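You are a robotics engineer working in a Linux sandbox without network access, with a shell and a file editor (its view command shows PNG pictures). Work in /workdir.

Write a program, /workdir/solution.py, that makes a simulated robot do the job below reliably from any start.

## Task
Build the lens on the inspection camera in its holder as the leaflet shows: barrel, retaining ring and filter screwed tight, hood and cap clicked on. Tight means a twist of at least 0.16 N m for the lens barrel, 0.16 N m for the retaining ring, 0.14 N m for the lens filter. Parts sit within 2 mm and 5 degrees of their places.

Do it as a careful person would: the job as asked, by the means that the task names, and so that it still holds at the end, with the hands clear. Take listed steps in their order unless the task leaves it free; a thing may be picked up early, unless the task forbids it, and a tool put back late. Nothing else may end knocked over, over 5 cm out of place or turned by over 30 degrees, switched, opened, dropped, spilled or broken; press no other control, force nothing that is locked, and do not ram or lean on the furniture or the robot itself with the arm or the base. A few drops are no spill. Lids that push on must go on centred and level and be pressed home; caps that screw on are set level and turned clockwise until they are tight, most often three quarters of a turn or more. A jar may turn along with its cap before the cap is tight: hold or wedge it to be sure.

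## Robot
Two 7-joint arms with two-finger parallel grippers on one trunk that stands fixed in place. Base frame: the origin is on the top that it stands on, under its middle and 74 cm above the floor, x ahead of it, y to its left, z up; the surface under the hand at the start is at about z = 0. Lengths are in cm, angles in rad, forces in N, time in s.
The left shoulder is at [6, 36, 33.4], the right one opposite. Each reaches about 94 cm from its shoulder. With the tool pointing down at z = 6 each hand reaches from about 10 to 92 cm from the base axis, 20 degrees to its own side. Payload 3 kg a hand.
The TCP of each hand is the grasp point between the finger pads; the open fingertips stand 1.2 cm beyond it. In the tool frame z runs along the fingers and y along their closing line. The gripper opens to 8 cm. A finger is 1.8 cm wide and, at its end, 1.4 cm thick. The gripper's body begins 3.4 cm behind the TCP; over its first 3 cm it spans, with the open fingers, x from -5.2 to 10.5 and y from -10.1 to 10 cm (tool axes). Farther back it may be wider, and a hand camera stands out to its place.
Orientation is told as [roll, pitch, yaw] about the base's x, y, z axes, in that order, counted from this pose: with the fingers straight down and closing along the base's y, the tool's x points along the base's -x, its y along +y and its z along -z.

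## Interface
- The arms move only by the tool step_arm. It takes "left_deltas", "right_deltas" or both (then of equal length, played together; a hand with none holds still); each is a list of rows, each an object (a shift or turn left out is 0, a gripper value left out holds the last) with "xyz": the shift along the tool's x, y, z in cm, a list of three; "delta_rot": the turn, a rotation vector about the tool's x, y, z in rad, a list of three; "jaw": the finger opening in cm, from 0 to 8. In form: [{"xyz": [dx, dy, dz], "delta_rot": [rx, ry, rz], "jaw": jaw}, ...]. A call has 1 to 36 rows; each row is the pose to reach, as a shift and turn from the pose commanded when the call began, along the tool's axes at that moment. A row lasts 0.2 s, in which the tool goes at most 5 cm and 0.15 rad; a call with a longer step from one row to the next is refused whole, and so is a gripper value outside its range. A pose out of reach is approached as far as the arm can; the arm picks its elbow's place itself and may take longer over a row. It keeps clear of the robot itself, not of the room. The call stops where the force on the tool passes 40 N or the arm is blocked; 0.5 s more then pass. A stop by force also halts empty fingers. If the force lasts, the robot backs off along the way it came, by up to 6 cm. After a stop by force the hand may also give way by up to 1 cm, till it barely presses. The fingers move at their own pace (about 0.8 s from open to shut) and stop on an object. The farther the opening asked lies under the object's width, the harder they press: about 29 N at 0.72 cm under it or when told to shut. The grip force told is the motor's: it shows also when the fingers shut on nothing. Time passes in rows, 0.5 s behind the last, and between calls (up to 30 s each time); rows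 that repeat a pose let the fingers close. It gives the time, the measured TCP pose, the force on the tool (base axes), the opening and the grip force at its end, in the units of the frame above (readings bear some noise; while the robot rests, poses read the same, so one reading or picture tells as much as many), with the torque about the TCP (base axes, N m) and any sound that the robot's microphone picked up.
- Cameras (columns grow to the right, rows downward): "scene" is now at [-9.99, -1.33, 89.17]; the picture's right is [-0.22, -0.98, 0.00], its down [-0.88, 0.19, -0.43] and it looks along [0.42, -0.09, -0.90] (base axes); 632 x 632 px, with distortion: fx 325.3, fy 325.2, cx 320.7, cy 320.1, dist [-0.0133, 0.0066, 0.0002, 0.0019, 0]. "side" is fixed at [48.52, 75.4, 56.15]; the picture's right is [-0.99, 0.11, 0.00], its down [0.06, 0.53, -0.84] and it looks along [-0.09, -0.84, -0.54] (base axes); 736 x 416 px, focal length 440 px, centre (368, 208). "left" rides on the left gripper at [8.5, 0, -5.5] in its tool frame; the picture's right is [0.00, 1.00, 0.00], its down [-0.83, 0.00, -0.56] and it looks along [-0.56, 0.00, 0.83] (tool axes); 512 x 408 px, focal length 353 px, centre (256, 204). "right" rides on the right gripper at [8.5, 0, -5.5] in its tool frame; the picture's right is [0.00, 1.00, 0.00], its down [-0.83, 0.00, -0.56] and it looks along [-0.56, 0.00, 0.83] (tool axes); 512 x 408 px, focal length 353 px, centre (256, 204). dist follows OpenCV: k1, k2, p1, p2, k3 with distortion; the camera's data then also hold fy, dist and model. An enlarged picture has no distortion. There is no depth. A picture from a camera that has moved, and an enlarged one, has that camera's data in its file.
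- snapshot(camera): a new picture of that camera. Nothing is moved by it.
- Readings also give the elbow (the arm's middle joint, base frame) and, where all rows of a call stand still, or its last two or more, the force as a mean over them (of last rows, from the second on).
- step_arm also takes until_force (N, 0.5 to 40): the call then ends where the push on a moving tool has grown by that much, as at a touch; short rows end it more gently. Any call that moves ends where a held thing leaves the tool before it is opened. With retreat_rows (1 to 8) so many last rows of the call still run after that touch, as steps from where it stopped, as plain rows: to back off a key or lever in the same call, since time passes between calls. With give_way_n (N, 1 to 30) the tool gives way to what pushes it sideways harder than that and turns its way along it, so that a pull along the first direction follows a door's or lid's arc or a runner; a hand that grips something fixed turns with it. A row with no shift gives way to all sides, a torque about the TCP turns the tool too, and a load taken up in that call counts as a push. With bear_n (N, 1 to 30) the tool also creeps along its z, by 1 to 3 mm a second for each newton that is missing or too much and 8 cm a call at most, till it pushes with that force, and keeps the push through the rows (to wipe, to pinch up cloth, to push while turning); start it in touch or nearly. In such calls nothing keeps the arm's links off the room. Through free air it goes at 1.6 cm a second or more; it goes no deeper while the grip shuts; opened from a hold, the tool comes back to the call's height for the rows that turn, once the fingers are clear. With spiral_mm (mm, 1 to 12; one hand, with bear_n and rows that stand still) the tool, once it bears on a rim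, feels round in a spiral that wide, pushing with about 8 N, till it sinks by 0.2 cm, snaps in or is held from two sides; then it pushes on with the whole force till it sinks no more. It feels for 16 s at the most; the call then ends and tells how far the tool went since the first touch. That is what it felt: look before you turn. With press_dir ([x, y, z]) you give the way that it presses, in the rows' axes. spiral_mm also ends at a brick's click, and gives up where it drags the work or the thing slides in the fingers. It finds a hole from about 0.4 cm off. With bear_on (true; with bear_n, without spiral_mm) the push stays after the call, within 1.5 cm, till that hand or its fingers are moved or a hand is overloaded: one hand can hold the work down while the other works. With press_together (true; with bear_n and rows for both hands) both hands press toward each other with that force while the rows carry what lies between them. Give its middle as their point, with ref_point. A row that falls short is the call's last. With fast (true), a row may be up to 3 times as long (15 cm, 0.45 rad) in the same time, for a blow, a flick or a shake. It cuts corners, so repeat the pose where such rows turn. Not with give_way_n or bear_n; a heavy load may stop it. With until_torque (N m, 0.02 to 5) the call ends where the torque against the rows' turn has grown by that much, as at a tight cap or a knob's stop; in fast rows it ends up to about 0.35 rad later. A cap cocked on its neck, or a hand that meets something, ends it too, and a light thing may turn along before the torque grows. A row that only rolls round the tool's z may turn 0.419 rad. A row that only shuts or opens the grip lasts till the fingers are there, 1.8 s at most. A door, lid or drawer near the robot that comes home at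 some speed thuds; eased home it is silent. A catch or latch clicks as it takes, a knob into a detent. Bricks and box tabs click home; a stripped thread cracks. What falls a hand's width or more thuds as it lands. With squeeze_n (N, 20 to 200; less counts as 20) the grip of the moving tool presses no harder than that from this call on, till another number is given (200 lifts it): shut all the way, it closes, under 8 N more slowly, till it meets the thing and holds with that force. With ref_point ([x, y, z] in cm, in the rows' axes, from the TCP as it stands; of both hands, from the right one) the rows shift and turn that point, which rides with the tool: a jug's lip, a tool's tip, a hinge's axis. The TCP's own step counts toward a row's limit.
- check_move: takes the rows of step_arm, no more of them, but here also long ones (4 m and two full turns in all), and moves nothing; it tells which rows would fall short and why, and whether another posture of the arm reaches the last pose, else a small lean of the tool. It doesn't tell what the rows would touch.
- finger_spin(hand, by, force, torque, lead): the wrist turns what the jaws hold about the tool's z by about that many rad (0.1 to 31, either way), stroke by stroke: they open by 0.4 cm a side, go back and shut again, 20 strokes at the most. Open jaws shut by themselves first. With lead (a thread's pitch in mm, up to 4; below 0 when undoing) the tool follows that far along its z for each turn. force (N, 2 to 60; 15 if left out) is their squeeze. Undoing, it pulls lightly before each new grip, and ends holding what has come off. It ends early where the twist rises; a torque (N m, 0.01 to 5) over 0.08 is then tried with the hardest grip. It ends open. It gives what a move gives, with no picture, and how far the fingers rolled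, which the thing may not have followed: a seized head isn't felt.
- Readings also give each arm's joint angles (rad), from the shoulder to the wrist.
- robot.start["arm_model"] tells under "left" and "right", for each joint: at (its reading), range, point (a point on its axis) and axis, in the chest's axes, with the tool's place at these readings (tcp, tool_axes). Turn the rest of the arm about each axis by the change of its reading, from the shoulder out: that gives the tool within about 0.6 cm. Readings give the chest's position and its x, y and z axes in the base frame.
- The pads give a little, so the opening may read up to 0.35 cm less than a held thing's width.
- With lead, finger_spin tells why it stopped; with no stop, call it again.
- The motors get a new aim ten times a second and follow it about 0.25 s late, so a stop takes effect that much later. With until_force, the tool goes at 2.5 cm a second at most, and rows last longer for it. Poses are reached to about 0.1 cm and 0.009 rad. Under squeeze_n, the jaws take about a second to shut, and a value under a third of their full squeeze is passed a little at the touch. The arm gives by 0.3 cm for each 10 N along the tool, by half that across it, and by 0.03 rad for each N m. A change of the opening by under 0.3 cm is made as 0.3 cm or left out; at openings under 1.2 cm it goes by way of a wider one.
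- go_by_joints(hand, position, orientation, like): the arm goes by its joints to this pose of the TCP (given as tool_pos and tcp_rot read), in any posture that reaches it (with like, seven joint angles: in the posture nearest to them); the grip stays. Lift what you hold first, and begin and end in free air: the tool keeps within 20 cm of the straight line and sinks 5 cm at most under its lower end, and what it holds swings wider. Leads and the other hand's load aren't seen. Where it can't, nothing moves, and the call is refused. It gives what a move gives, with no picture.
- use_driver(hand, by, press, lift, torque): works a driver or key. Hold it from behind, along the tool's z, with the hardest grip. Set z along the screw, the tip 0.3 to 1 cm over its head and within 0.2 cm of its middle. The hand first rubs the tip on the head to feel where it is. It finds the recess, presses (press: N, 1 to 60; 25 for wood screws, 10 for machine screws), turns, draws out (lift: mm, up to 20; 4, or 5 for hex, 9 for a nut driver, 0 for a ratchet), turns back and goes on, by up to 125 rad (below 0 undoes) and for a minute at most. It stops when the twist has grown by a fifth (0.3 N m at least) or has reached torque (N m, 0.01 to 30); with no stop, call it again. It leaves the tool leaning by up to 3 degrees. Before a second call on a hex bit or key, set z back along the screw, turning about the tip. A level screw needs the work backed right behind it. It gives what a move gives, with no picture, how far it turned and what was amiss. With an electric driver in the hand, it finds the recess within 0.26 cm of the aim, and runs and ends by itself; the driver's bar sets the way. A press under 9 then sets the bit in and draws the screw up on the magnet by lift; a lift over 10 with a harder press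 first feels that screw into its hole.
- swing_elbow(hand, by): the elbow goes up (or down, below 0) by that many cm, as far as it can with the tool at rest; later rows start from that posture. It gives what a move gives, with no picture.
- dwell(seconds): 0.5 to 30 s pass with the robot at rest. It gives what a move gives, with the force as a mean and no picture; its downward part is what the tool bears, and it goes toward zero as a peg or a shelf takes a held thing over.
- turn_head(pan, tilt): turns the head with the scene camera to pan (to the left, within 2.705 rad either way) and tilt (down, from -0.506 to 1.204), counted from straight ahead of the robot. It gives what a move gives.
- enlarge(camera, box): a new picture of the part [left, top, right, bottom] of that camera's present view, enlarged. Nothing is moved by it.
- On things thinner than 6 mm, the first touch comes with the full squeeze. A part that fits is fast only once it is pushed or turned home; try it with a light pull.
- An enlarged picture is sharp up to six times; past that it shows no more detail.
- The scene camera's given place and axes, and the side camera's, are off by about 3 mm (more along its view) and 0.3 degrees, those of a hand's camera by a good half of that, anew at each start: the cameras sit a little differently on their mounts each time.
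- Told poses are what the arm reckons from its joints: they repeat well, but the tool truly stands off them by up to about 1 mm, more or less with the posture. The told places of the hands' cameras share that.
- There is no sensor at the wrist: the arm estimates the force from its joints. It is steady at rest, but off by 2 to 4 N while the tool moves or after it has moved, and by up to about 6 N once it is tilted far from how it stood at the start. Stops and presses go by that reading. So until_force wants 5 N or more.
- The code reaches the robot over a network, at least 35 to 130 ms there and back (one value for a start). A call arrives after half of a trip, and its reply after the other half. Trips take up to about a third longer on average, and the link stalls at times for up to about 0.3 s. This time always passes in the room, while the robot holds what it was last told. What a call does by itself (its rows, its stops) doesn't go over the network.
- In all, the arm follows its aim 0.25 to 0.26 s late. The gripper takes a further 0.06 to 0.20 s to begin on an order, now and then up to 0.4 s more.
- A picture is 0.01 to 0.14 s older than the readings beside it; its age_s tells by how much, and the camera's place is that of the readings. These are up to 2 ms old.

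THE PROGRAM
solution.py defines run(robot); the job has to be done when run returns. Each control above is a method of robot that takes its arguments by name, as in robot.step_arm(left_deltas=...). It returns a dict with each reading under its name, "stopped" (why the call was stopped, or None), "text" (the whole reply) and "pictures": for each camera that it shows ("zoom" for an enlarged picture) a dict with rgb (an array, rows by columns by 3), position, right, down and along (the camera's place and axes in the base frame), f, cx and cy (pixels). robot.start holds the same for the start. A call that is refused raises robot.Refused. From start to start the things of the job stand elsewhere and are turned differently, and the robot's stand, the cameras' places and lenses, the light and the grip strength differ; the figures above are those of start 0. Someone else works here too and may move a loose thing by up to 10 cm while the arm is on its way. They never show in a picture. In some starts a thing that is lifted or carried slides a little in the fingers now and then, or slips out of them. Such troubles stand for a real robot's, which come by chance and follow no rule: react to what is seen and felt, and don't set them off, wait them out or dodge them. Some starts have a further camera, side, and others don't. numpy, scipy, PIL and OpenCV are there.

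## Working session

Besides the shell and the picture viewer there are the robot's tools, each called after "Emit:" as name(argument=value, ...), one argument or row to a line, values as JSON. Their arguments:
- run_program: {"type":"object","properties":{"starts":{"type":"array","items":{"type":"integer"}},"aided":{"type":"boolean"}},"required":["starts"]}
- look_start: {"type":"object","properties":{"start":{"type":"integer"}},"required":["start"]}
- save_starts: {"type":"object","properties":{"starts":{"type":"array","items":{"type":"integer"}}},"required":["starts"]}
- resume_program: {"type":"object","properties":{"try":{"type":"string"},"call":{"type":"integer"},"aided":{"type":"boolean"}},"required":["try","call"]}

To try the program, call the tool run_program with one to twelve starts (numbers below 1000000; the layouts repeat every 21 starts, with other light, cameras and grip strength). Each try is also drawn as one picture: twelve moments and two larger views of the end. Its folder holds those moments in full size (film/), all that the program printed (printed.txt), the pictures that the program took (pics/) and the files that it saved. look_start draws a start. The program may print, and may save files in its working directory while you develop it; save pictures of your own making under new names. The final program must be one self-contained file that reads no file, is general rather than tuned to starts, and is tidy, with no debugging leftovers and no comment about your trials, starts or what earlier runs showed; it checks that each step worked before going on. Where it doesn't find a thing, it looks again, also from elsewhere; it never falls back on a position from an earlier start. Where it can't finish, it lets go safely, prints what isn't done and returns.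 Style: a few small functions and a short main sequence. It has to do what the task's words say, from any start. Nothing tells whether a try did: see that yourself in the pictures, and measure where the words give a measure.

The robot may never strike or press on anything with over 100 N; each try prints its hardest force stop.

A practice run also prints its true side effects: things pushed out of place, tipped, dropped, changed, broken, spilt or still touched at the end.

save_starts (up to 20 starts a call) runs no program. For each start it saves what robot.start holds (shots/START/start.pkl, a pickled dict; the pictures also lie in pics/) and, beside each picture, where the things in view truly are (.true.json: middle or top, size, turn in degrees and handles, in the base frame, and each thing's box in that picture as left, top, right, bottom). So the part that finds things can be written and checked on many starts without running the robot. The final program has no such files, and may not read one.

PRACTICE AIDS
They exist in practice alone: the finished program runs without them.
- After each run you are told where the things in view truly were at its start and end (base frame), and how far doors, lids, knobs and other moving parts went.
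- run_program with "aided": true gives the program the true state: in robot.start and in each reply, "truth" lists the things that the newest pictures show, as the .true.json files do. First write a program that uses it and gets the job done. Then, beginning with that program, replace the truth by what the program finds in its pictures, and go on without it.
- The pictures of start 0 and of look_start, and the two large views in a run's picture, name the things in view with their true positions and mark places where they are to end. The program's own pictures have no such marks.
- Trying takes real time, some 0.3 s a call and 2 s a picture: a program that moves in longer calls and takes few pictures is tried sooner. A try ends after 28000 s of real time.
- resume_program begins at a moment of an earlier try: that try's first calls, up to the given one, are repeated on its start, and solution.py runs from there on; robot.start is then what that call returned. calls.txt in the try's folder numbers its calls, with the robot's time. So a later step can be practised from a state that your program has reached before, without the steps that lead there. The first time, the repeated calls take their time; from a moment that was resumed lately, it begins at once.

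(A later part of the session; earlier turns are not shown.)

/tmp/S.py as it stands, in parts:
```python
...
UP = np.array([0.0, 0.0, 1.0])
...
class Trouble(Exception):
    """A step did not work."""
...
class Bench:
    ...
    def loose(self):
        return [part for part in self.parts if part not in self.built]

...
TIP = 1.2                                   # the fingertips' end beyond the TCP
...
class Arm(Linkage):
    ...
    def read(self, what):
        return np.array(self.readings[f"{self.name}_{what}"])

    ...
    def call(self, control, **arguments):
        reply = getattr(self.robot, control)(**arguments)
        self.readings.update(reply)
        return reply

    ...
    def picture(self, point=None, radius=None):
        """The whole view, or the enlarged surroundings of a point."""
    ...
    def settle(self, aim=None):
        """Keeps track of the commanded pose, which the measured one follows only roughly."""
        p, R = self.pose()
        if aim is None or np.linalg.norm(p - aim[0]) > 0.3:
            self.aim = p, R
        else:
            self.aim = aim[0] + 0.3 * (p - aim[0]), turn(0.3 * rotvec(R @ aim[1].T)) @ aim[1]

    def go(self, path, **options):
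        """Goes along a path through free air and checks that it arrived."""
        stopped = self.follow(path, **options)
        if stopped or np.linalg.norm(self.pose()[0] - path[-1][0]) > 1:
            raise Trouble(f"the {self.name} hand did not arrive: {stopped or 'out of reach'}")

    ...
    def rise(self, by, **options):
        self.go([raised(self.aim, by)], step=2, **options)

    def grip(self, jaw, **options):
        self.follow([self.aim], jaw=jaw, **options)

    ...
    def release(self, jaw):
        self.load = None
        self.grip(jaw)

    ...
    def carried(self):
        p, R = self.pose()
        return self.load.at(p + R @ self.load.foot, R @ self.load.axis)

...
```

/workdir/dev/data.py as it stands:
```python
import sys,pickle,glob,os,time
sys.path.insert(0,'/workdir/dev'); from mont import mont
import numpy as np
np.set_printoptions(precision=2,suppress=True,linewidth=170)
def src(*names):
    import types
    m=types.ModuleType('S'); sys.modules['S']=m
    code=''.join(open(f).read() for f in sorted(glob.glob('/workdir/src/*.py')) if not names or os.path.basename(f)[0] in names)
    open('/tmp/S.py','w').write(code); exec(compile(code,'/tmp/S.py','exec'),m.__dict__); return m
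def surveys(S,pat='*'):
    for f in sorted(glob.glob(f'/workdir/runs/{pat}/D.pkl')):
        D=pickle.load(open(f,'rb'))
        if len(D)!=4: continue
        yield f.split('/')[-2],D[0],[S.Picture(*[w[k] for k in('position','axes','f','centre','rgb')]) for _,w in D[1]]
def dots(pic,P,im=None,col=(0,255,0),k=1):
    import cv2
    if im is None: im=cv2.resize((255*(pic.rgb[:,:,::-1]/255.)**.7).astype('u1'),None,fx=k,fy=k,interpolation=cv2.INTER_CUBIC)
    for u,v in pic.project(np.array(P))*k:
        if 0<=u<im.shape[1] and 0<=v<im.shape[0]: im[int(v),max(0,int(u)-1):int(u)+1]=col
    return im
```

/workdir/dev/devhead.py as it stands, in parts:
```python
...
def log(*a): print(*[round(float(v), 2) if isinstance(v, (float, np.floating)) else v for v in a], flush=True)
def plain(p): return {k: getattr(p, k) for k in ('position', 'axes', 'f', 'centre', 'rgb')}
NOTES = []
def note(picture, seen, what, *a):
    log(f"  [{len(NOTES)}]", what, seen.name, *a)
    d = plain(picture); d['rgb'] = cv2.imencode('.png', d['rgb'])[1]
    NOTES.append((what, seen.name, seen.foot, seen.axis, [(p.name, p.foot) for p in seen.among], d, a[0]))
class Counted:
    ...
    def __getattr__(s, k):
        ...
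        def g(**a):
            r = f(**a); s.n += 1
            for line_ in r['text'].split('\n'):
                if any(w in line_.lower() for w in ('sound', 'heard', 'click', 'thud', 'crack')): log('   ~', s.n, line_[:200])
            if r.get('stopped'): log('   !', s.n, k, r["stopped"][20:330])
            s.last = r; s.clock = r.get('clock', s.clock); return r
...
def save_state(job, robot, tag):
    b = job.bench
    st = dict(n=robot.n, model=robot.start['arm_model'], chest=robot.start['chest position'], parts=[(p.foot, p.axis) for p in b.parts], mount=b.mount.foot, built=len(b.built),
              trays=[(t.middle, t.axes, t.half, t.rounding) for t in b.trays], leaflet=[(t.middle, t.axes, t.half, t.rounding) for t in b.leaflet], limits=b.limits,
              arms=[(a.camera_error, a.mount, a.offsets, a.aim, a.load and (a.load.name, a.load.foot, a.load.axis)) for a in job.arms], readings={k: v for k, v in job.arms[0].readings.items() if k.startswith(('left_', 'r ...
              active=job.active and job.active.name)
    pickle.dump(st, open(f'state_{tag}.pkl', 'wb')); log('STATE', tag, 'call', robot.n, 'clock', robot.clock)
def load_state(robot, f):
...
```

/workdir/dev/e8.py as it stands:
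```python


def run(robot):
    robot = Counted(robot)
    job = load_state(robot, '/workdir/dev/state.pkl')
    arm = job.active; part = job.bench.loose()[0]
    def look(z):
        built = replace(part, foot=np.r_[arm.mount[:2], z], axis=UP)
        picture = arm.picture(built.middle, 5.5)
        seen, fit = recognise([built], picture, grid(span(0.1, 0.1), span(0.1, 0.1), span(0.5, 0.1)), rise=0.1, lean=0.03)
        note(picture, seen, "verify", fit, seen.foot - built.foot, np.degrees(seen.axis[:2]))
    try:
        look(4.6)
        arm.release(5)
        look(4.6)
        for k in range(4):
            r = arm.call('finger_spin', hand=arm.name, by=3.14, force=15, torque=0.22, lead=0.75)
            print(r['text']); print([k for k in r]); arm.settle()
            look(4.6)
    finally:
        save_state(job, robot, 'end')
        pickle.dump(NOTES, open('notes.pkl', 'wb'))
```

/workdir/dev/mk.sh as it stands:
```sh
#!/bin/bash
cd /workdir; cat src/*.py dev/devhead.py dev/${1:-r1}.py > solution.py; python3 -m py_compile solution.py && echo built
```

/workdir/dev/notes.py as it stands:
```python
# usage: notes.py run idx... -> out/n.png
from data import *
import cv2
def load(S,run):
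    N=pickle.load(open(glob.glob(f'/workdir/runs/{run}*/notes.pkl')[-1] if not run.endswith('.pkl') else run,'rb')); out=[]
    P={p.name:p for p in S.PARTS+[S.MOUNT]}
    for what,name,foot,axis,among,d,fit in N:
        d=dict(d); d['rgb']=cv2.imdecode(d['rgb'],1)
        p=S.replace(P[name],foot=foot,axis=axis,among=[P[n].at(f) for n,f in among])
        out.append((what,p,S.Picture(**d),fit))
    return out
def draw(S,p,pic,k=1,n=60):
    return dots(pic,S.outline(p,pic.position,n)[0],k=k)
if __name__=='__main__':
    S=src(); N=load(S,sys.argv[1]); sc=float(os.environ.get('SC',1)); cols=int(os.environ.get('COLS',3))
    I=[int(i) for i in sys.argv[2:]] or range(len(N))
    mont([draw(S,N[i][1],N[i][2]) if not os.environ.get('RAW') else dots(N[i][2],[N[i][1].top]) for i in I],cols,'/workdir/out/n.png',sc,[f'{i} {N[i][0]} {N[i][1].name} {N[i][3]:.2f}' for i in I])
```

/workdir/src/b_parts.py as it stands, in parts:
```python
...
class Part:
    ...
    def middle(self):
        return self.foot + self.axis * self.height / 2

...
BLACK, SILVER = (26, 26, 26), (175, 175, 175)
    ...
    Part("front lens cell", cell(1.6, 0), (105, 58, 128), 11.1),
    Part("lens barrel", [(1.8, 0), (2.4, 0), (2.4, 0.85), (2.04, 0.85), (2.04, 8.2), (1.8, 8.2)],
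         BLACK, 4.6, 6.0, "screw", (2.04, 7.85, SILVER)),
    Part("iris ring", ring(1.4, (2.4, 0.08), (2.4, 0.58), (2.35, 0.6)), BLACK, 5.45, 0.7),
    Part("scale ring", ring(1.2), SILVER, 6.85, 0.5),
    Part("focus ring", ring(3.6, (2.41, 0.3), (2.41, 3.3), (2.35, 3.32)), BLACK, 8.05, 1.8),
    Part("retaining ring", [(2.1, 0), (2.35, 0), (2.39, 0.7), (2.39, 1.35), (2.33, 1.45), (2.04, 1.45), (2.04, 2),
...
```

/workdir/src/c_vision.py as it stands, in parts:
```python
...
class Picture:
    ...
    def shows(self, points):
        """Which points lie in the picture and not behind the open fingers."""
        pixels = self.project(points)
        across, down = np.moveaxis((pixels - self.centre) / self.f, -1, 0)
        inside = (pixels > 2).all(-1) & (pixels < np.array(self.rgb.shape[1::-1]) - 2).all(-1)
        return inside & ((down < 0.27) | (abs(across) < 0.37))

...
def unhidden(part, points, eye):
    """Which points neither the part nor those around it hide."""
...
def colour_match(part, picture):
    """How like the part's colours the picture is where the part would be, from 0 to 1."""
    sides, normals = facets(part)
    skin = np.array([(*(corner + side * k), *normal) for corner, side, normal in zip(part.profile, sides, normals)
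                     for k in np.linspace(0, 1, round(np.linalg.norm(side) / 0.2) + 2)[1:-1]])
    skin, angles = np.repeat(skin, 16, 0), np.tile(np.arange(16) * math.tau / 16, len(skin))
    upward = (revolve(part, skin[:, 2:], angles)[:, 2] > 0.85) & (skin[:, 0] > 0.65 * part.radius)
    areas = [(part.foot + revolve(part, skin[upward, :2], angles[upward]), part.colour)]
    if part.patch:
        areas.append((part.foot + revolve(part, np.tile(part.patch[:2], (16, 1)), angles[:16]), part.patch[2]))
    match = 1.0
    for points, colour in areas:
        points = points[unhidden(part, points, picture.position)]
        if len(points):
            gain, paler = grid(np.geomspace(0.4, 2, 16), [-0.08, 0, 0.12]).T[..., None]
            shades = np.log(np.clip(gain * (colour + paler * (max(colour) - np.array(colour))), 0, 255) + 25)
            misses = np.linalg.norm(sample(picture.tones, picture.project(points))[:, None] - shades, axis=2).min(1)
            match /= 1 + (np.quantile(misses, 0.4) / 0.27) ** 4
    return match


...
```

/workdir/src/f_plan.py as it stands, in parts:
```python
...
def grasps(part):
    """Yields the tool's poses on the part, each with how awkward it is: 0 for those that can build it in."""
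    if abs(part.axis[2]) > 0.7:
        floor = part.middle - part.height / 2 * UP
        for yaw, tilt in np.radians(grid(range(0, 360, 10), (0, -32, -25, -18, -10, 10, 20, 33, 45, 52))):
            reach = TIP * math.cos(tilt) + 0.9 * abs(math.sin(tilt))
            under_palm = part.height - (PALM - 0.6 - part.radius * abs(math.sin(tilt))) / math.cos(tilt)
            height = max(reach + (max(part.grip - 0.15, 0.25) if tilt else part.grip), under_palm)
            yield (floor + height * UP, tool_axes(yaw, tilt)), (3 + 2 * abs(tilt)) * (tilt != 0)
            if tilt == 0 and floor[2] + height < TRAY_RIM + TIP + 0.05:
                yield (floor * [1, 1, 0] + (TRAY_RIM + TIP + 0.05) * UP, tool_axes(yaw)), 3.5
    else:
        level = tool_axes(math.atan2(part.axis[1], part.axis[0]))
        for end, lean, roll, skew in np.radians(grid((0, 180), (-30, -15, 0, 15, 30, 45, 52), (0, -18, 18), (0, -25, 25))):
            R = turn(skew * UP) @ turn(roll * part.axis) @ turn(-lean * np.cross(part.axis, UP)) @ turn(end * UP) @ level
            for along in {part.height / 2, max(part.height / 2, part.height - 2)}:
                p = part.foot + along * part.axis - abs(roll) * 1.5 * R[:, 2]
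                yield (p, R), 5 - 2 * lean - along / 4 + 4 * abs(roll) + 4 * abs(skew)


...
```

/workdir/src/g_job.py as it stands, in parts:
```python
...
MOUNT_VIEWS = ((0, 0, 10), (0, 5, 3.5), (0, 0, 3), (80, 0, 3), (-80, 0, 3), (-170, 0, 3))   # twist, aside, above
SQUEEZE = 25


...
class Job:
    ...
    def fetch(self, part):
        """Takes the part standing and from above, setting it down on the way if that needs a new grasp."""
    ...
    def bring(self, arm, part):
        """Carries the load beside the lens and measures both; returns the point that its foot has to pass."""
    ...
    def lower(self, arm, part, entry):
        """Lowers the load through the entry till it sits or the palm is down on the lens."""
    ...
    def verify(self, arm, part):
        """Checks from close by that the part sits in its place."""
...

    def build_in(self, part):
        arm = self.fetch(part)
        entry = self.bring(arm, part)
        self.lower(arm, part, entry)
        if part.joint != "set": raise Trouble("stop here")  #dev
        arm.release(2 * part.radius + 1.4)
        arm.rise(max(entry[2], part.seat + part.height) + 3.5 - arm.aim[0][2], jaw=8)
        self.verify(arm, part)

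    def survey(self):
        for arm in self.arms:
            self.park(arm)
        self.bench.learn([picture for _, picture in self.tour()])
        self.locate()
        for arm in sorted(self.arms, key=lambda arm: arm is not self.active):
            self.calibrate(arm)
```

```bash
cd /workdir && grep -v '^left_\|^chest\|^head\|elbow\|joint ang\|^\[' runs/027_start0/printed.txt | cut -c1-300; python3 dev/notes.py 027
```

```text
  [0] verify lens barrel 0.45 [ 0.14  0.1  -0.  ] [-1.37 -1.25]
  [1] verify lens barrel 0.45 [ 0.12  0.1  -0.04] [-1.13 -1.06]
clock: 484.2
right_tool_pos: [30.78, -12.83, 11.99]
right_tcp_rot: [0.004, 0.0, 0.747]
right_ft_force: [0.6, -0.3, 1.1]
right_mean force: [0.64, -0.23, 1.09]
right_ft_torque: [-0.02, 0.13, 0.01]
right_finger_gap: 6.11
right_grasp_force: 0.0
fingers rolled: 3.142
strokes: 3
  [2] verify lens barrel 0.45 [ 0.12  0.12 -0.1 ] [-1.14 -1.07]
clock: 502.7
right_tool_pos: [30.75, -12.84, 11.92]
right_tcp_rot: [0.007, 0.002, 0.742]
right_ft_force: [0.2, 0.3, 0.7]
right_mean force: [0.0, 0.27, 0.68]
right_ft_torque: [-0.1, -0.01, -0.04]
right_finger_gap: 6.08
right_grasp_force: 0.0
fingers rolled: 3.142
strokes: 3
  [3] verify lens barrel 0.53 [0.06 0.04 0.06] [-0.26 -0.21]
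clock: 520.9
right_tool_pos: [30.82, -12.76, 11.85]
right_tcp_rot: [0.012, 0.004, 0.742]
right_ft_force: [-0.5, 0.9, 1.0]
right_mean force: [-0.51, 0.79, 0.89]
right_ft_torque: [-0.22, -0.11, -0.06]
right_finger_gap: 6.08
right_grasp_force: 0.1
fingers rolled: 3.142
strokes: 3
  [4] verify lens barrel 0.47 [ 0.14  0.11 -0.19] [-1.22 -1.1 ]
clock: 539.4
right_tool_pos: [30.72, -12.71, 11.91]
right_tcp_rot: [0.014, 0.0, 0.742]
right_ft_force: [0.9, 1.6, 0.9]
right_mean force: [1.27, 1.52, 0.54]
right_ft_torque: [-0.42, 0.11, 0.05]
right_finger_gap: 6.04
right_grasp_force: 0.1
fingers rolled: 3.142
strokes: 3
  [5] verify lens barrel 0.48 [ 0.13  0.13 -0.25] [-1.23 -1.03]
STATE end call 490 clock 539.4
```

View /workdir/out/n.png

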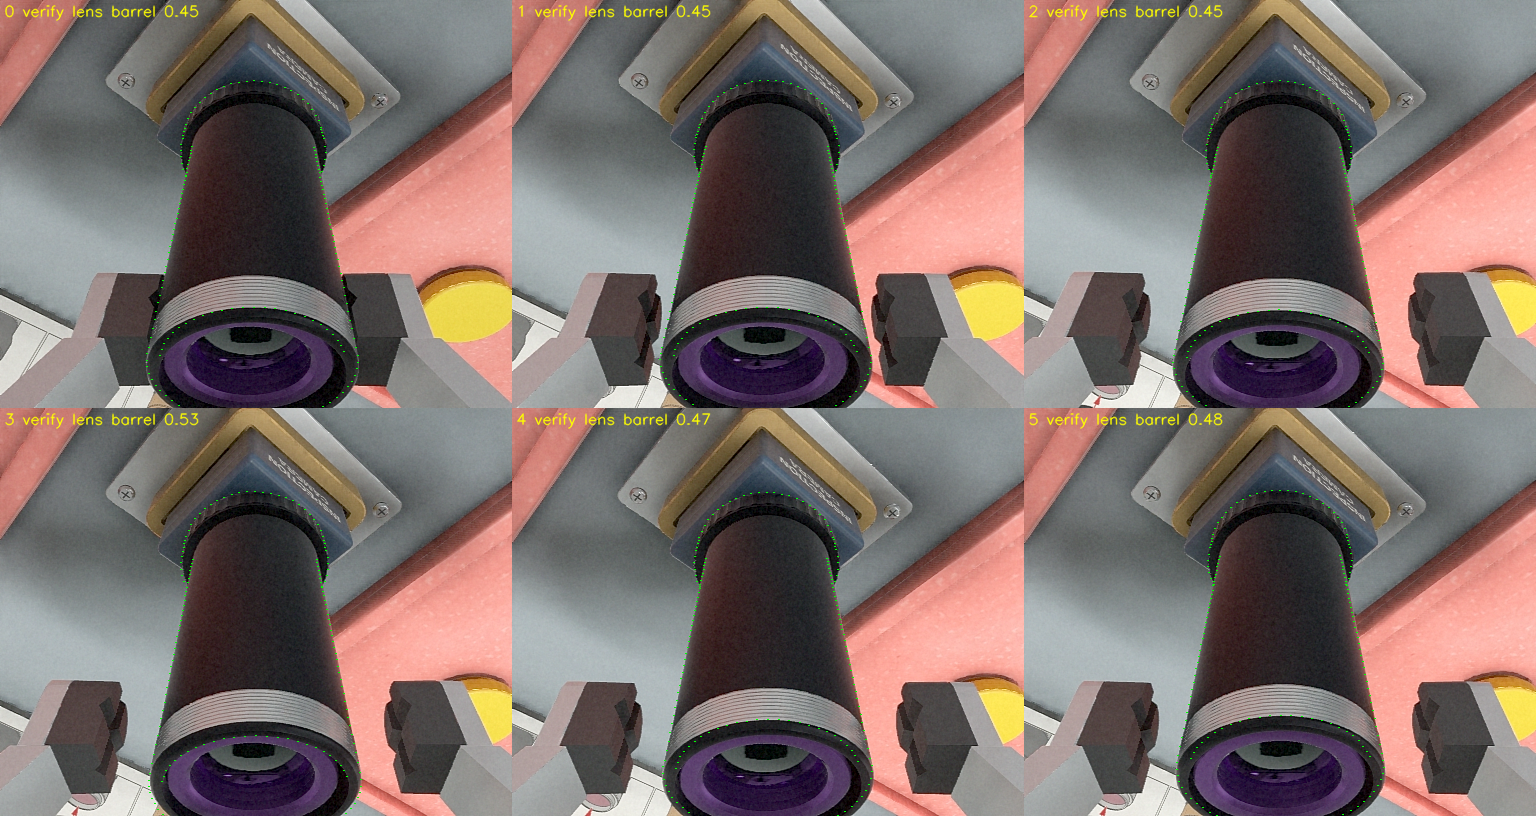

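```bash
cd /workdir && cp runs/027_start0/state_end.pkl dev/state.pkl && sed -i 's/        arm.release(5)\n//; s/by=3.14/by=6.28/; s/range(4)/range(3)/' dev/e8.py && python3 - <<'E'
p='/workdir/dev/e8.py'; s=open(p).read()
s=s.replace("        arm.release(5)\n        look(4.6)\n","").replace("look(4.6)","look(4.4)").replace("print(r['text']); print([k for k in r]);","print('\\n'.join(l for l in r['text'].split('\\n') if not l.startswith(('left','chest','head','right_joint','right_elb'))), r['stopped']);")
open(p,'w').write(s)
E
dev/mk.sh e8
```

```text
built
```

Emit:
resume_program(
  try="027_start0",
  call=490,
)

```text
start 0: the program ran to its end; ended at 620 s after 7 calls; force stops 0; side effects: none; picture: runs/028_start0/film.png
truly, at the start (base frame, cm): rear lens cell middle [48.9, 31.8, 0.7], turned 146.0 degrees; short spacer middle [45.3, -12.6, 0.6], turned -172.0 degrees; second lens cell middle [9.9, -10.2, 0.8], turned -55.0 degrees; aperture stop middle [38.8, -8.2, 0.7], turned -129.0 degrees; third lens cell middle [19.1, -12.1, 0.7], turned -47.0 degrees; long spacer middle [13.6, 6.1, 0.9], turned 151.0 degrees; front lens cell middle [28.0, 22.9, 1.6], turned 147.0 degrees; iris ring middle [18.1, -42.0, 0.7], turned -3.0 degrees; scale ring middle [25.5, -50.3, 1.4], turned -52.0 degrees; focus ring middle [39.0, -23.7, 2.6], turned 153.0 degrees; lens barrel middle [36.6, -46.7, 3.0], turned -155.0 degrees; retaining ring middle [17.7, -22.2, 1.0], turned -25.0 degrees; lens filter middle [29.7, -58.9, 0.7], turned -177.0 degrees; lens hood middle [48.9, -39.8, 1.3], turned 0.0 degrees; dust cap middle [32.4, 4.8, 1.5], turned 18.0 degrees; kit tray middle [32.0, -37.3, 0.9], turned -90.0 degrees
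truly, at the end (base frame, cm): front lens cell middle [30.8, -12.7, 11.9], turned 122.0 degrees; iris ring middle [18.1, -42.0, 0.7], turned -3.0 degrees; scale ring middle [25.5, -50.3, 1.4], turned -52.0 degrees; lens barrel middle [30.8, -12.8, 8.5], turned -147.0 degrees; retaining ring middle [17.7, -22.2, 1.0], turned -25.0 degrees; lens filter middle [29.7, -58.9, 0.7], turned -177.0 degrees; dust cap middle [32.4, 4.8, 1.5], turned 18.0 degrees; inspection camera middle [30.8, -12.8, 3.0], turned -89.0 degrees; kit tray middle [32.0, 11.2, 0.9], turned -90.0 degrees; kit tray middle [32.0, -37.3, 0.9], turned -90.0 degrees; leaflet middle [60.5, -11.2, 13.3], turned -92.0 degrees
  [0] verify lens barrel 0.53 [0.05 0.05 0.18] [-0.33 -0.15]
clock: 569.4
right_tool_pos: [30.79, -12.81, 11.88]
right_tcp_rot: [0.02, 0.0, 0.744]
right_ft_force: [-1.1, 0.8, 0.9]
right_mean force: [-0.9, 0.8, 0.77]
right_ft_torque: [-0.15, -0.16, 0.07]
right_finger_gap: 6.04
right_grasp_force: 0.0
fingers rolled: 6.283
strokes: 4 None
  [1] verify lens barrel 0.38 [ 0.13  0.15 -0.08] [-1.28 -1.22]
   ! 494 finger_spin st rose to the torque asked for
clock: 607.3
right_tool_pos: [30.85, -12.9, 11.9]
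right_tcp_rot: [0.002, -0.021, 1.953]
right_ft_force: [-0.4, 1.5, 0.8]
right_mean force: [-0.38, 1.49, 0.88]
right_ft_torque: [-0.28, 0.05, -0.04]
right_finger_gap: 6.04
right_grasp_force: 0.0
fingers rolled: 5.515
strokes: 5
stopped: the twist at the wrist rose to the torque asked for the twist at the wrist rose to the torque asked for
  [2] verify lens barrel 0.16 [-0.09  0.16 -0.13] [ 0.71 -1.57]
   ! 496 finger_spin st rose to the torque asked for
clock: 620.0
right_tool_pos: [30.83, -12.86, 11.9]
right_tcp_rot: [0.0, -0.021, 1.845]
right_ft_force: [-0.2, 0.2, -0.6]
right_mean force: [-0.28, 0.4, -0.61]
right_ft_torque: [-0.14, -0.09, -0.04]
right_finger_gap: 5.98
right_grasp_force: 0.0
fingers rolled: 0.035
strokes: 2
stopped: the twist at the wrist rose to the torque asked for the twist at the wrist rose to the torque asked for
  [3] verify lens barrel 0.14 [-0.07  0.18 -0.15] [ 0.57 -1.64]
STATE end call 497 clock 620.0
```

```bash
cd /workdir && COLS=2 SC=1.4 python3 dev/notes.py 028
```

```text
(no output)
```

View /workdir/out/n.png

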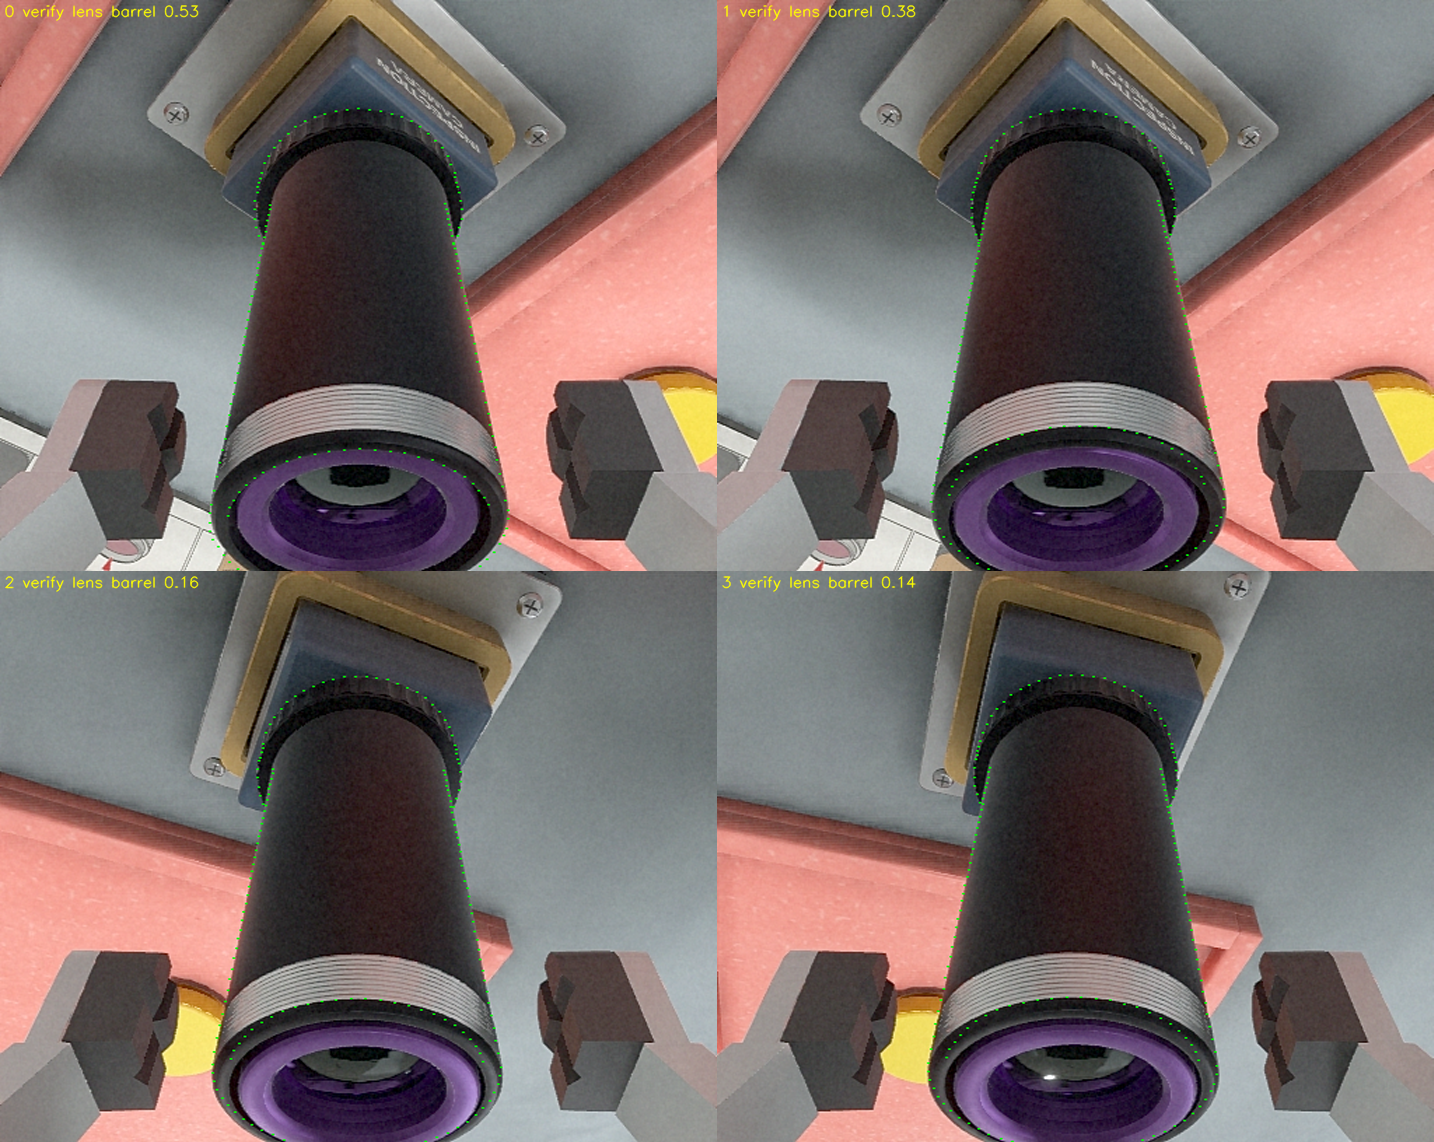

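```bash
cd /workdir && cp runs/028_start0/state_end.pkl dev/state.pkl && cp runs/028_start0/state_end.pkl dev/state_barrel.pkl && cat > dev/e9.py <<'E'


def run(robot):
    robot = Counted(robot)
    job = load_state(robot, '/workdir/dev/state.pkl')
    arm = job.active; part = job.bench.loose()[0]
    def truth():
        r = robot.snapshot(camera=arm.name)
        T = r['truth']
        for t in (T if isinstance(T, list) else T.values()):
            if 'barrel' in t['name'] or 'camera' in t['name']: print('   ', {k: v for k, v in t.items() if k not in ('box',)})
    truth()
    for tq in (0.22, 0.3, 0.3, 0.4, 0.5, 0.7, 1.0, 1.5):
        r = arm.call('finger_spin', hand=arm.name, by=3, force=15, torque=tq, lead=0.75)
        print(tq, [l for l in r['text'].split('\n') if not l.startswith(('left','chest','head','right'))])
        truth()
E
dev/mk.sh e9
```

```text
built
```

Emit:
resume_program(
  try="028_start0",
  call=497,
  aided=true,
)

```text
start 0: the program ran to its end; ended at 769 s after 17 calls; force stops 0; side effects: none; picture: runs/029_start0/film.png
truly, at the start (base frame, cm): rear lens cell middle [48.9, 31.8, 0.7], turned 146.0 degrees; short spacer middle [45.3, -12.6, 0.6], turned -172.0 degrees; second lens cell middle [9.9, -10.2, 0.8], turned -55.0 degrees; aperture stop middle [38.8, -8.2, 0.7], turned -129.0 degrees; third lens cell middle [19.1, -12.1, 0.7], turned -47.0 degrees; long spacer middle [13.6, 6.1, 0.9], turned 151.0 degrees; front lens cell middle [28.0, 22.9, 1.6], turned 147.0 degrees; iris ring middle [18.1, -42.0, 0.7], turned -3.0 degrees; scale ring middle [25.5, -50.3, 1.4], turned -52.0 degrees; focus ring middle [39.0, -23.7, 2.6], turned 153.0 degrees; lens barrel middle [36.6, -46.7, 3.0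], turned -155.0 degrees; retaining ring middle [17.7, -22.2, 1.0], turned -25.0 degrees; lens filter middle [29.7, -58.9, 0.7], turned -177.0 degrees; lens hood middle [48.9, -39.8, 1.3], turned 0.0 degrees; dust cap middle [32.4, 4.8, 1.5], turned 18.0 degrees; kit tray middle [32.0, -37.3, 0.9], turned -90.0 degrees
truly, at the end (base frame, cm): front lens cell middle [30.8, -12.8, 11.9], turned 113.0 degrees; iris ring middle [18.1, -42.0, 0.7], turned -3.0 degrees; scale ring middle [25.5, -50.3, 1.4], turned -52.0 degrees; focus ring middle [39.0, -23.7, 2.6], turned 153.0 degrees; lens barrel middle [30.8, -12.8, 8.5], turned -148.0 degrees; retaining ring middle [17.7, -22.2, 1.0], turned -25.0 degrees; lens filter middle [29.7, -58.9, 0.7], turned -177.0 degrees; dust cap middle [32.4, 4.8, 1.5], turned 18.0 degrees; inspection camera middle [30.8, -12.8, 3.0], turned -90.0 degrees; kit tray middle [32.0, 11.2, 0.9], turned -90.0 degrees; kit tray middle [32.0, -37.3, 0.9], turned -90.0 degrees; leaflet middle [60.5, -11.2, 13.3], turned -92.0 degrees
ction camera', 'centre': [30.8, -12.8, 3.0], 'size': [5.0, 5.0, 4.4], 'yaw': -89.0, 'tilt': 0, 'foot_top_z': [0.8, 5.2]}
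   ! 503 finger_spin st rose to the torque asked for
0.3 ['clock: 659.4', 'fingers rolled: 0.192', 'strokes: 2', 'stopped: the twist at the wrist rose to the torque asked for']
    {'name': 'lens barrel', 'centre': [30.8, -12.8, 8.5], 'size': [4.7, 4.7, 8.2], 'yaw': -146.0, 'tilt': 0, 'foot_top_z': [4.4, 12.6]}
    {'name': 'inspection camera', 'centre': [30.8, -12.8, 3.0], 'size': [5.0, 5.0, 4.4], 'yaw': -89.0, 'tilt': 0, 'foot_top_z': [0.8, 5.2]}
   ! 505 finger_spin st rose to the torque asked for
0.4 ['clock: 674.4', 'fingers rolled: 0.349', 'strokes: 2', 'stopped: the twist at the wrist rose to the torque asked for']
    {'name': 'lens barrel', 'centre': [30.8, -12.8, 8.5], 'size': [4.7, 4.7, 8.2], 'yaw': -148.0, 'tilt': 0, 'foot_top_z': [4.4, 12.6]}
    {'name': 'inspection camera', 'centre': [30.8, -12.8, 3.0], 'size': [5.0, 5.0, 4.4], 'yaw': -90.0, 'tilt': 0, 'foot_top_z': [0.8, 5.2]}
0.5 ['clock: 695.5', 'fingers rolled: 3.002', 'strokes: 3']
    {'name': 'lens barrel', 'centre': [30.8, -12.8, 8.5], 'size': [4.7, 4.7, 8.2], 'yaw': -148.0, 'tilt': 0, 'foot_top_z': [4.4, 12.6]}
    {'name': 'inspection camera', 'centre': [30.8, -12.8, 3.0], 'size': [5.0, 5.0, 4.4], 'yaw': -90.0, 'tilt': 0, 'foot_top_z': [0.8, 5.2]}
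   ! 509 finger_spin r the strokes slip, at about 0.60 N m
0.7 ['clock: 723.7', 'fingers rolled: 2.304', 'strokes: 4', 'stopped: it turns too hard, or the strokes slip, at about 0.60 N m']
    {'name': 'lens barrel', 'centre': [30.8, -12.8, 8.5], 'size': [4.7, 4.7, 8.2], 'yaw': -147.0, 'tilt': 0, 'foot_top_z': [4.4, 12.6]}
    {'name': 'inspection camera', 'centre': [30.8, -12.8, 3.0], 'size': [5.0, 5.0, 4.4], 'yaw': -89.0, 'tilt': 0, 'foot_top_z': [0.8, 5.2]}
1.0 ['clock: 742.1', 'fingers rolled: 3.002', 'strokes: 2']
    {'name': 'lens barrel', 'centre': [30.8, -12.8, 8.5], 'size': [4.7, 4.7, 8.2], 'yaw': -148.0, 'tilt': 0, 'foot_top_z': [4.4, 12.6]}
    {'name': 'inspection camera', 'centre': [30.8, -12.8, 3.0], 'size': [5.0, 5.0, 4.4], 'yaw': -91.0, 'tilt': 0, 'foot_top_z': [0.8, 5.2]}
1.5 ['clock: 769.1', 'fingers rolled: 3.002', 'strokes: 3']
    {'name': 'lens barrel', 'centre': [30.8, -12.8, 8.5], 'size': [4.7, 4.7, 8.2], 'yaw': -148.0, 'tilt': 0, 'foot_top_z': [4.4, 12.6]}
    {'name': 'inspection camera', 'centre': [30.8, -12.8, 3.0], 'size': [5.0, 5.0, 4.4], 'yaw': -90.0, 'tilt': 0, 'foot_top_z': [0.8, 5.2]}
```

```bash
cd /workdir && cut -c1-330 runs/029_start0/printed.txt
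```

```text
    {'name': 'lens barrel', 'centre': [30.8, -12.8, 8.5], 'size': [4.7, 4.7, 8.2], 'yaw': -147.0, 'tilt': 0, 'foot_top_z': [4.4, 12.6]}
    {'name': 'inspection camera', 'centre': [30.8, -12.8, 3.0], 'size': [5.0, 5.0, 4.4], 'yaw': -89.0, 'tilt': 0, 'foot_top_z': [0.8, 5.2]}
   ! 499 finger_spin st rose to the torque asked for
0.22 ['clock: 632.9', 'fingers rolled: 0.035', 'strokes: 2', 'stopped: the twist at the wrist rose to the torque asked for']
    {'name': 'lens barrel', 'centre': [30.8, -12.8, 8.5], 'size': [4.7, 4.7, 8.2], 'yaw': -146.0, 'tilt': 0, 'foot_top_z': [4.4, 12.6]}
    {'name': 'inspection camera', 'centre': [30.8, -12.8, 3.0], 'size': [5.0, 5.0, 4.4], 'yaw': -89.0, 'tilt': 0, 'foot_top_z': [0.8, 5.2]}
   ! 501 finger_spin st rose to the torque asked for
0.3 ['clock: 646.1', 'fingers rolled: 0.035', 'strokes: 2', 'stopped: the twist at the wrist rose to the torque asked for']
    {'name': 'lens barrel', 'centre': [30.8, -12.8, 8.5], 'size': [4.7, 4.7, 8.2], 'yaw': -146.0, 'tilt': 0, 'foot_top_z': [4.4, 12.6]}
    {'name': 'inspection camera', 'centre': [30.8, -12.8, 3.0], 'size': [5.0, 5.0, 4.4], 'yaw': -89.0, 'tilt': 0, 'foot_top_z': [0.8, 5.2]}
   ! 503 finger_spin st rose to the torque asked for
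0.3 ['clock: 659.4', 'fingers rolled: 0.192', 'strokes: 2', 'stopped: the twist at the wrist rose to the torque asked for']
    {'name': 'lens barrel', 'centre': [30.8, -12.8, 8.5], 'size': [4.7, 4.7, 8.2], 'yaw': -146.0, 'tilt': 0, 'foot_top_z': [4.4, 12.6]}
    {'name': 'inspection camera', 'centre': [30.8, -12.8, 3.0], 'size': [5.0, 5.0, 4.4], 'yaw': -89.0, 'tilt': 0, 'foot_top_z': [0.8, 5.2]}
   ! 505 finger_spin st rose to the torque asked for
0.4 ['clock: 674.4', 'fingers rolled: 0.349', 'strokes: 2', 'stopped: the twist at the wrist rose to the torque asked for']
    {'name': 'lens barrel', 'centre': [30.8, -12.8, 8.5], 'size': [4.7, 4.7, 8.2], 'yaw': -148.0, 'tilt': 0, 'foot_top_z': [4.4, 12.6]}
    {'name': 'inspection camera', 'centre': [30.8, -12.8, 3.0], 'size': [5.0, 5.0, 4.4], 'yaw': -90.0, 'tilt': 0, 'foot_top_z': [0.8, 5.2]}
0.5 ['clock: 695.5', 'fingers rolled: 3.002', 'strokes: 3']
    {'name': 'lens barrel', 'centre': [30.8, -12.8, 8.5], 'size': [4.7, 4.7, 8.2], 'yaw': -148.0, 'tilt': 0, 'foot_top_z': [4.4, 12.6]}
    {'name': 'inspection camera', 'centre': [30.8, -12.8, 3.0], 'size': [5.0, 5.0, 4.4], 'yaw': -90.0, 'tilt': 0, 'foot_top_z': [0.8, 5.2]}
   ! 509 finger_spin r the strokes slip, at about 0.60 N m
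0.7 ['clock: 723.7', 'fingers rolled: 2.304', 'strokes: 4', 'stopped: it turns too hard, or the strokes slip, at about 0.60 N m']
    {'name': 'lens barrel', 'centre': [30.8, -12.8, 8.5], 'size': [4.7, 4.7, 8.2], 'yaw': -147.0, 'tilt': 0, 'foot_top_z': [4.4, 12.6]}
    {'name': 'inspection camera', 'centre': [30.8, -12.8, 3.0], 'size': [5.0, 5.0, 4.4], 'yaw': -89.0, 'tilt': 0, 'foot_top_z': [0.8, 5.2]}
1.0 ['clock: 742.1', 'fingers rolled: 3.002', 'strokes: 2']
    {'name': 'lens barrel', 'centre': [30.8, -12.8, 8.5], 'size': [4.7, 4.7, 8.2], 'yaw': -148.0, 'tilt': 0, 'foot_top_z': [4.4, 12.6]}
    {'name': 'inspection camera', 'centre': [30.8, -12.8, 3.0], 'size': [5.0, 5.0, 4.4], 'yaw': -91.0, 'tilt': 0, 'foot_top_z': [0.8, 5.2]}
1.5 ['clock: 769.1', 'fingers rolled: 3.002', 'strokes: 3']
    {'name': 'lens barrel', 'centre': [30.8, -12.8, 8.5], 'size': [4.7, 4.7, 8.2], 'yaw': -148.0, 'tilt': 0, 'foot_top_z': [4.4, 12.6]}
    {'name': 'inspection camera', 'centre': [30.8, -12.8, 3.0], 'size': [5.0, 5.0, 4.4], 'yaw': -90.0, 'tilt': 0, 'foot_top_z': [0.8, 5.2]}
```

```bash
cd /workdir && python3 - <<'E'
p='src/b_parts.py'; s=open(p).read()
s=s.replace('''[(1.8, 0), (2.4, 0), (2.4, 0.85), (2.04, 0.85), (2.04, 8.2), (1.8, 8.2)],
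         BLACK, 4.6,''','''[(1.8, 0), (2.4, 0), (2.4, 0.85), (2.04, 0.85), (2.04, 8.2), (1.8, 8.2)],
         BLACK, 4.4,''')
s=s.replace("BLACK, 5.45, 0.7","BLACK, 5.25, 0.7").replace("SILVER, 6.85, 0.5","SILVER, 6.65, 0.5").replace("BLACK, 8.05, 1.8","BLACK, 7.85, 1.8")
open(p,'w').write(s)

p='src/c_vision.py'; s=open(p).read()
s=s.replace("points = points[unhidden(part, points, picture.position)]\n        if len(points):","points = points[unhidden(part, points, picture.position) & picture.shows(points)]\n        if len(points):")
open(p,'w').write(s)

p='src/f_plan.py'; s=open(p).read()
s=s.replace('''            for along in {part.height / 2, max(part.height / 2, part.height - 2)}:
''','''            for way in (-1, 0, 1) if abs(lean) < 0.3 else [np.sign(lean)]:      # a leaning palm has to clear the end
                along = part.height / 2 + way * max(part.height / 2 - 2, 0)
''')
open(p,'w').write(s)

p='src/g_job.py'; s=open(p).read()
old=s[s.index("    def build_in(self"):s.index("    def survey")]
new='''    def screw(self, arm, part):
        """Turns the part clockwise till it is tight."""
        pose = arm.aim
        arm.release(2 * part.radius + 1.4)
        for _ in range(3):
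            reply = arm.call("finger_spin", hand=arm.name, by=18, force=15, torque=TIGHT, lead=PITCH)
            log("  spin", reply["fingers rolled"], reply["strokes"], arm.pose()[0] - pose[0], arm.read("tcp_rot") * 100, reply["stopped"])  #dev
            arm.settle()
            if reply["stopped"]:
                return
            pose = np.r_[pose[0][:2], arm.aim[0][2]], pose[1]
            arm.go([pose])
        raise Trouble(f"the {part.name} does not get tight")

    def click(self, arm, part):
        """Presses the part home with the fingertips on its rim."""
        p, R = arm.aim
        top = arm.carried().top
        arm.release(2 * part.radius + 1.4)
        arm.go([(top + (TIP + 0.5) * UP, R)], step=1)
        arm.grip(2 * part.radius - 1.5)
        reply = arm.call("step_arm", **{f"{arm.name}_deltas": [{}] * 15}, bear_n=30)
        log("  press", arm.pose()[0] - top - TIP * UP, arm.read("ft_force"), [l for l in reply["text"].split("\\n") if not l.startswith(("left", "right", "chest", "head"))])  #dev
        arm.settle()

    def build_in(self, part):
        arm = self.fetch(part)
        entry = self.bring(arm, part)
        self.lower(arm, part, entry)
        if part.joint == "screw":
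            self.screw(arm, part)
        elif part.joint == "click":
            self.click(arm, part)
        else:
            arm.release(2 * part.radius + 1.4)
        arm.rise(max(entry[2], part.seat + part.height) + 3.5 - arm.aim[0][2], jaw=8)
        self.verify(arm, part)

'''
s=s.replace(old,new).replace("SQUEEZE = 25\n","SQUEEZE = 25                                # N\nTIGHT = 0.3                                 # N m\nPITCH = 0.75                                # mm\n")
open(p,'w').write(s)
p='dev/devhead.py'; s=open(p).read()
s=s.replace('''r["stopped"][20:330])''','''r["stopped"].replace("; the commanded pose now lies on the row's line, as far along as the tool got", "").replace("the force on the tool changed by as much as was asked", "touch")[:200])
            if k == 'enlarge' and 'truth' in r: s.truth = {t['name']: t for t in r['truth']}; TRUTH[0] = s.truth''')
s=s.replace("NOTES = []","NOTES = []; TRUTH = [{}]")
s=s.replace('''what, seen.name, *a)
''','''what, seen.name, *a, *(["| true", t['centre'][:2], t['foot_top_z'], t['tilt'], "seen", seen.middle[:2], seen.foot[2]] if (t := TRUTH[0].get(seen.name)) else []))
''')
open(p,'w').write(s)
E
cp runs/026_start0/state_end.pkl dev/state.pkl; cat > dev/r2.py <<'E'


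def run(robot):
    robot = Counted(robot)
    try:
        job = load_state(robot, '/workdir/dev/state.pkl')
        arm = job.active; part = job.bench.loose()[0]
        job.screw(arm, part); arm.rise(16.2 - arm.aim[0][2], jaw=8); job.verify(arm, part); save_state(job, robot, len(job.bench.built))
        for part in job.bench.loose():
            job.build_in(part); save_state(job, robot, len(job.bench.built))
    finally:
        save_state(job, robot, 'end')
        pickle.dump(NOTES, open('notes.pkl', 'wb'))
E
dev/mk.sh r2
```

```text
built
```

Emit:
resume_program(
  try="026_start0",
  call=479,
  aided=true,
)

```text
start 0: the program crashed; ended at 1000 s after 233 calls; force stops 0; side effects: none; picture: runs/030_start0/film.png
truly, at the start (base frame, cm): rear lens cell middle [48.9, 31.8, 0.7], turned 146.0 degrees; short spacer middle [45.3, -12.6, 0.6], turned -172.0 degrees; second lens cell middle [9.9, -10.2, 0.8], turned -55.0 degrees; aperture stop middle [38.8, -8.2, 0.7], turned -129.0 degrees; third lens cell middle [19.1, -12.1, 0.7], turned -47.0 degrees; long spacer middle [13.6, 6.1, 0.9], turned 151.0 degrees; front lens cell middle [28.0, 22.9, 1.6], turned 147.0 degrees; iris ring middle [18.1, -42.0, 0.7], turned -3.0 degrees; scale ring middle [25.5, -50.3, 1.4], turned -52.0 degrees; focus ring middle [39.0, -23.7, 2.6], turned 153.0 degrees; lens barrel middle [36.6, -46.7, 3.0], turned -155.0 degrees; retaining ring middle [17.7, -22.2, 1.0], turned -25.0 degrees; lens filter middle [29.7, -58.9, 0.7], turned -177.0 degrees; lens hood middle [48.9, -39.8, 1.3], turned 0.0 degrees; dust cap middle [32.4, 4.8, 1.5], turned 18.0 degrees; kit tray middle [32.0, -37.3, 0.9], turned -90.0 degrees
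truly, at the end (base frame, cm): iris ring middle [30.8, -12.8, 6.0], turned 61.0 degrees; scale ring middle [30.8, -12.8, 7.3], turned 31.0 degrees; focus ring middle [30.8, -12.7, 9.7], turned -166.0 degrees; lens barrel middle [30.8, -12.8, 8.5], turned -147.0 degrees; retaining ring middle [30.8, -12.8, 12.7], turned 72.0 degrees; lens filter middle [30.8, -12.8, 13.8], turned -77.0 degrees; lens hood middle [26.7, -17.3, 2.7], turned -64.0 degrees; dust cap middle [32.4, 4.8, 1.5], turned 18.0 degrees; inspection camera middle [30.8, -12.8, 3.0], turned -90.0 degrees; kit tray middle [32.0, 11.2, 0.9], turned -90.0 degrees; kit tray middle [32.0, -37.3, 0.9], turned -90.0 degrees; leaflet middle [60.5, -11.2, 13.3], turned -92.0 degrees
63
  [28] top retaining ring 0.39 [-0.05 -0.07 -0.  ] | true [30.8, -12.8] [11.7, 13.7] 0 seen [ 30.76 -12.82] 12.1
  miss [-0.29 -0.16  0.  ]
  miss [-0.19 -0.16  0.  ]
  lowered [ 0.07  0.04 -0.16] False [1.2 1.9 1.8]
  spin 17.99 7 [ 0.15  0.16 -0.15] [   1.1   -0.3 -155.2] None
   ! 677 finger_spin the twist at the wrist rose to the torque asked for
  spin 0.94 2 [ 0.13  0.11 -0.08] [ 0.2 -0.9 75.3] the twist at the wrist rose to the torque asked for
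  [29] verify lens filter 0.74 [ 0.02  0.03 -0.48] [0.53 0.24] | true [30.8, -12.8] [13.1, 14.5] 0 seen [ 30.83 -12.72] 13.07
STATE 13 call 679 clock 968.5
take lens hood right twist -0.09 z [ 0.  0. -1.] jaw 6.8 awkward 0.0 [ 49.02 -39.7    2.6 ] [-0.07  0.14 -0.01  2.63  0.    0.37 -0.08]
  [30] inspect lens hood 0.65 [-0.09 -0.07 -0.  ] | true [48.9, -39.8] [0.0, 2.6] 0 seen [ 48.92 -39.78] -0.0
  gap 5.33 23.3 [ 0.08  0.06 -0.01] None
  [31] held lens hood 0.69 [-0.02  0.02  0.03] [ 0.37 -0.12  0.  ] | true [48.8, -39.8] [2.5, 5.1] 0 seen [ 48.87 -39.69] 2.5
  [32] held lens hood 0.72 [-0.03 -0.03 -0.03] [ 0.08 -0.24  0.  ] | true [34.4, -9.3] [16.4, 19.1] 0 seen [34.46 -9.23] 16.44
  [33] top lens filter 0.43 [-0.36 -0.09 -0.  ] | true [30.8, -12.8] [13.1, 14.5] 0 seen [ 30.45 -12.84] 13.55
  miss [-0.29 -0.3   0.  ]
  miss [-0.39 -0.3  -0.  ]
  miss [-0.39 -0.3   0.  ]
   ! 705 step_arm stopped in row 7 (right hand): touch
  lowered [-0.06 -0.06  0.06] True [-0.3  1.5  2.9]
   ~ 706 heard: thud
  press [ 0.17 -0.   -2.64] [-3.8 -5.3 29.9] ['clock: 998.4']
STATE end call 710 clock 999.6
Traceback (most recent call last):
  File "solution.py", line 1245, in run
    job.build_in(part); save_state(job, robot, len(job.bench.built))
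    ~~~~~~~~~~~~^^^^^^
  File "solution.py", line 1184, in build_in
    arm.rise(max(entry[2], part.seat + part.height) + 3.5 - arm.aim[0][2], jaw=8)
    ~~~~~~~~^^^^^^^^^^^^^^^^^^^^^^^^^^^^^^^^^^^^^^^^^^^^^^^^^^^^^^^^^^^^^^^^^^^^^
  File "solution.py", line 771, in rise
    self.go([raised(self.aim, by)], step=2, **options)
    ~~~~~~~^^^^^^^^^^^^^^^^^^^^^^^^^^^^^^^^^^^^^^^^^^^
  File "solution.py", line 737, in go
    raise Trouble(f"the {self.name} hand did not arrive: {stopped or 'out of reach'}")
<run_path>.Trouble: the right hand did not arrive: out of reach
```

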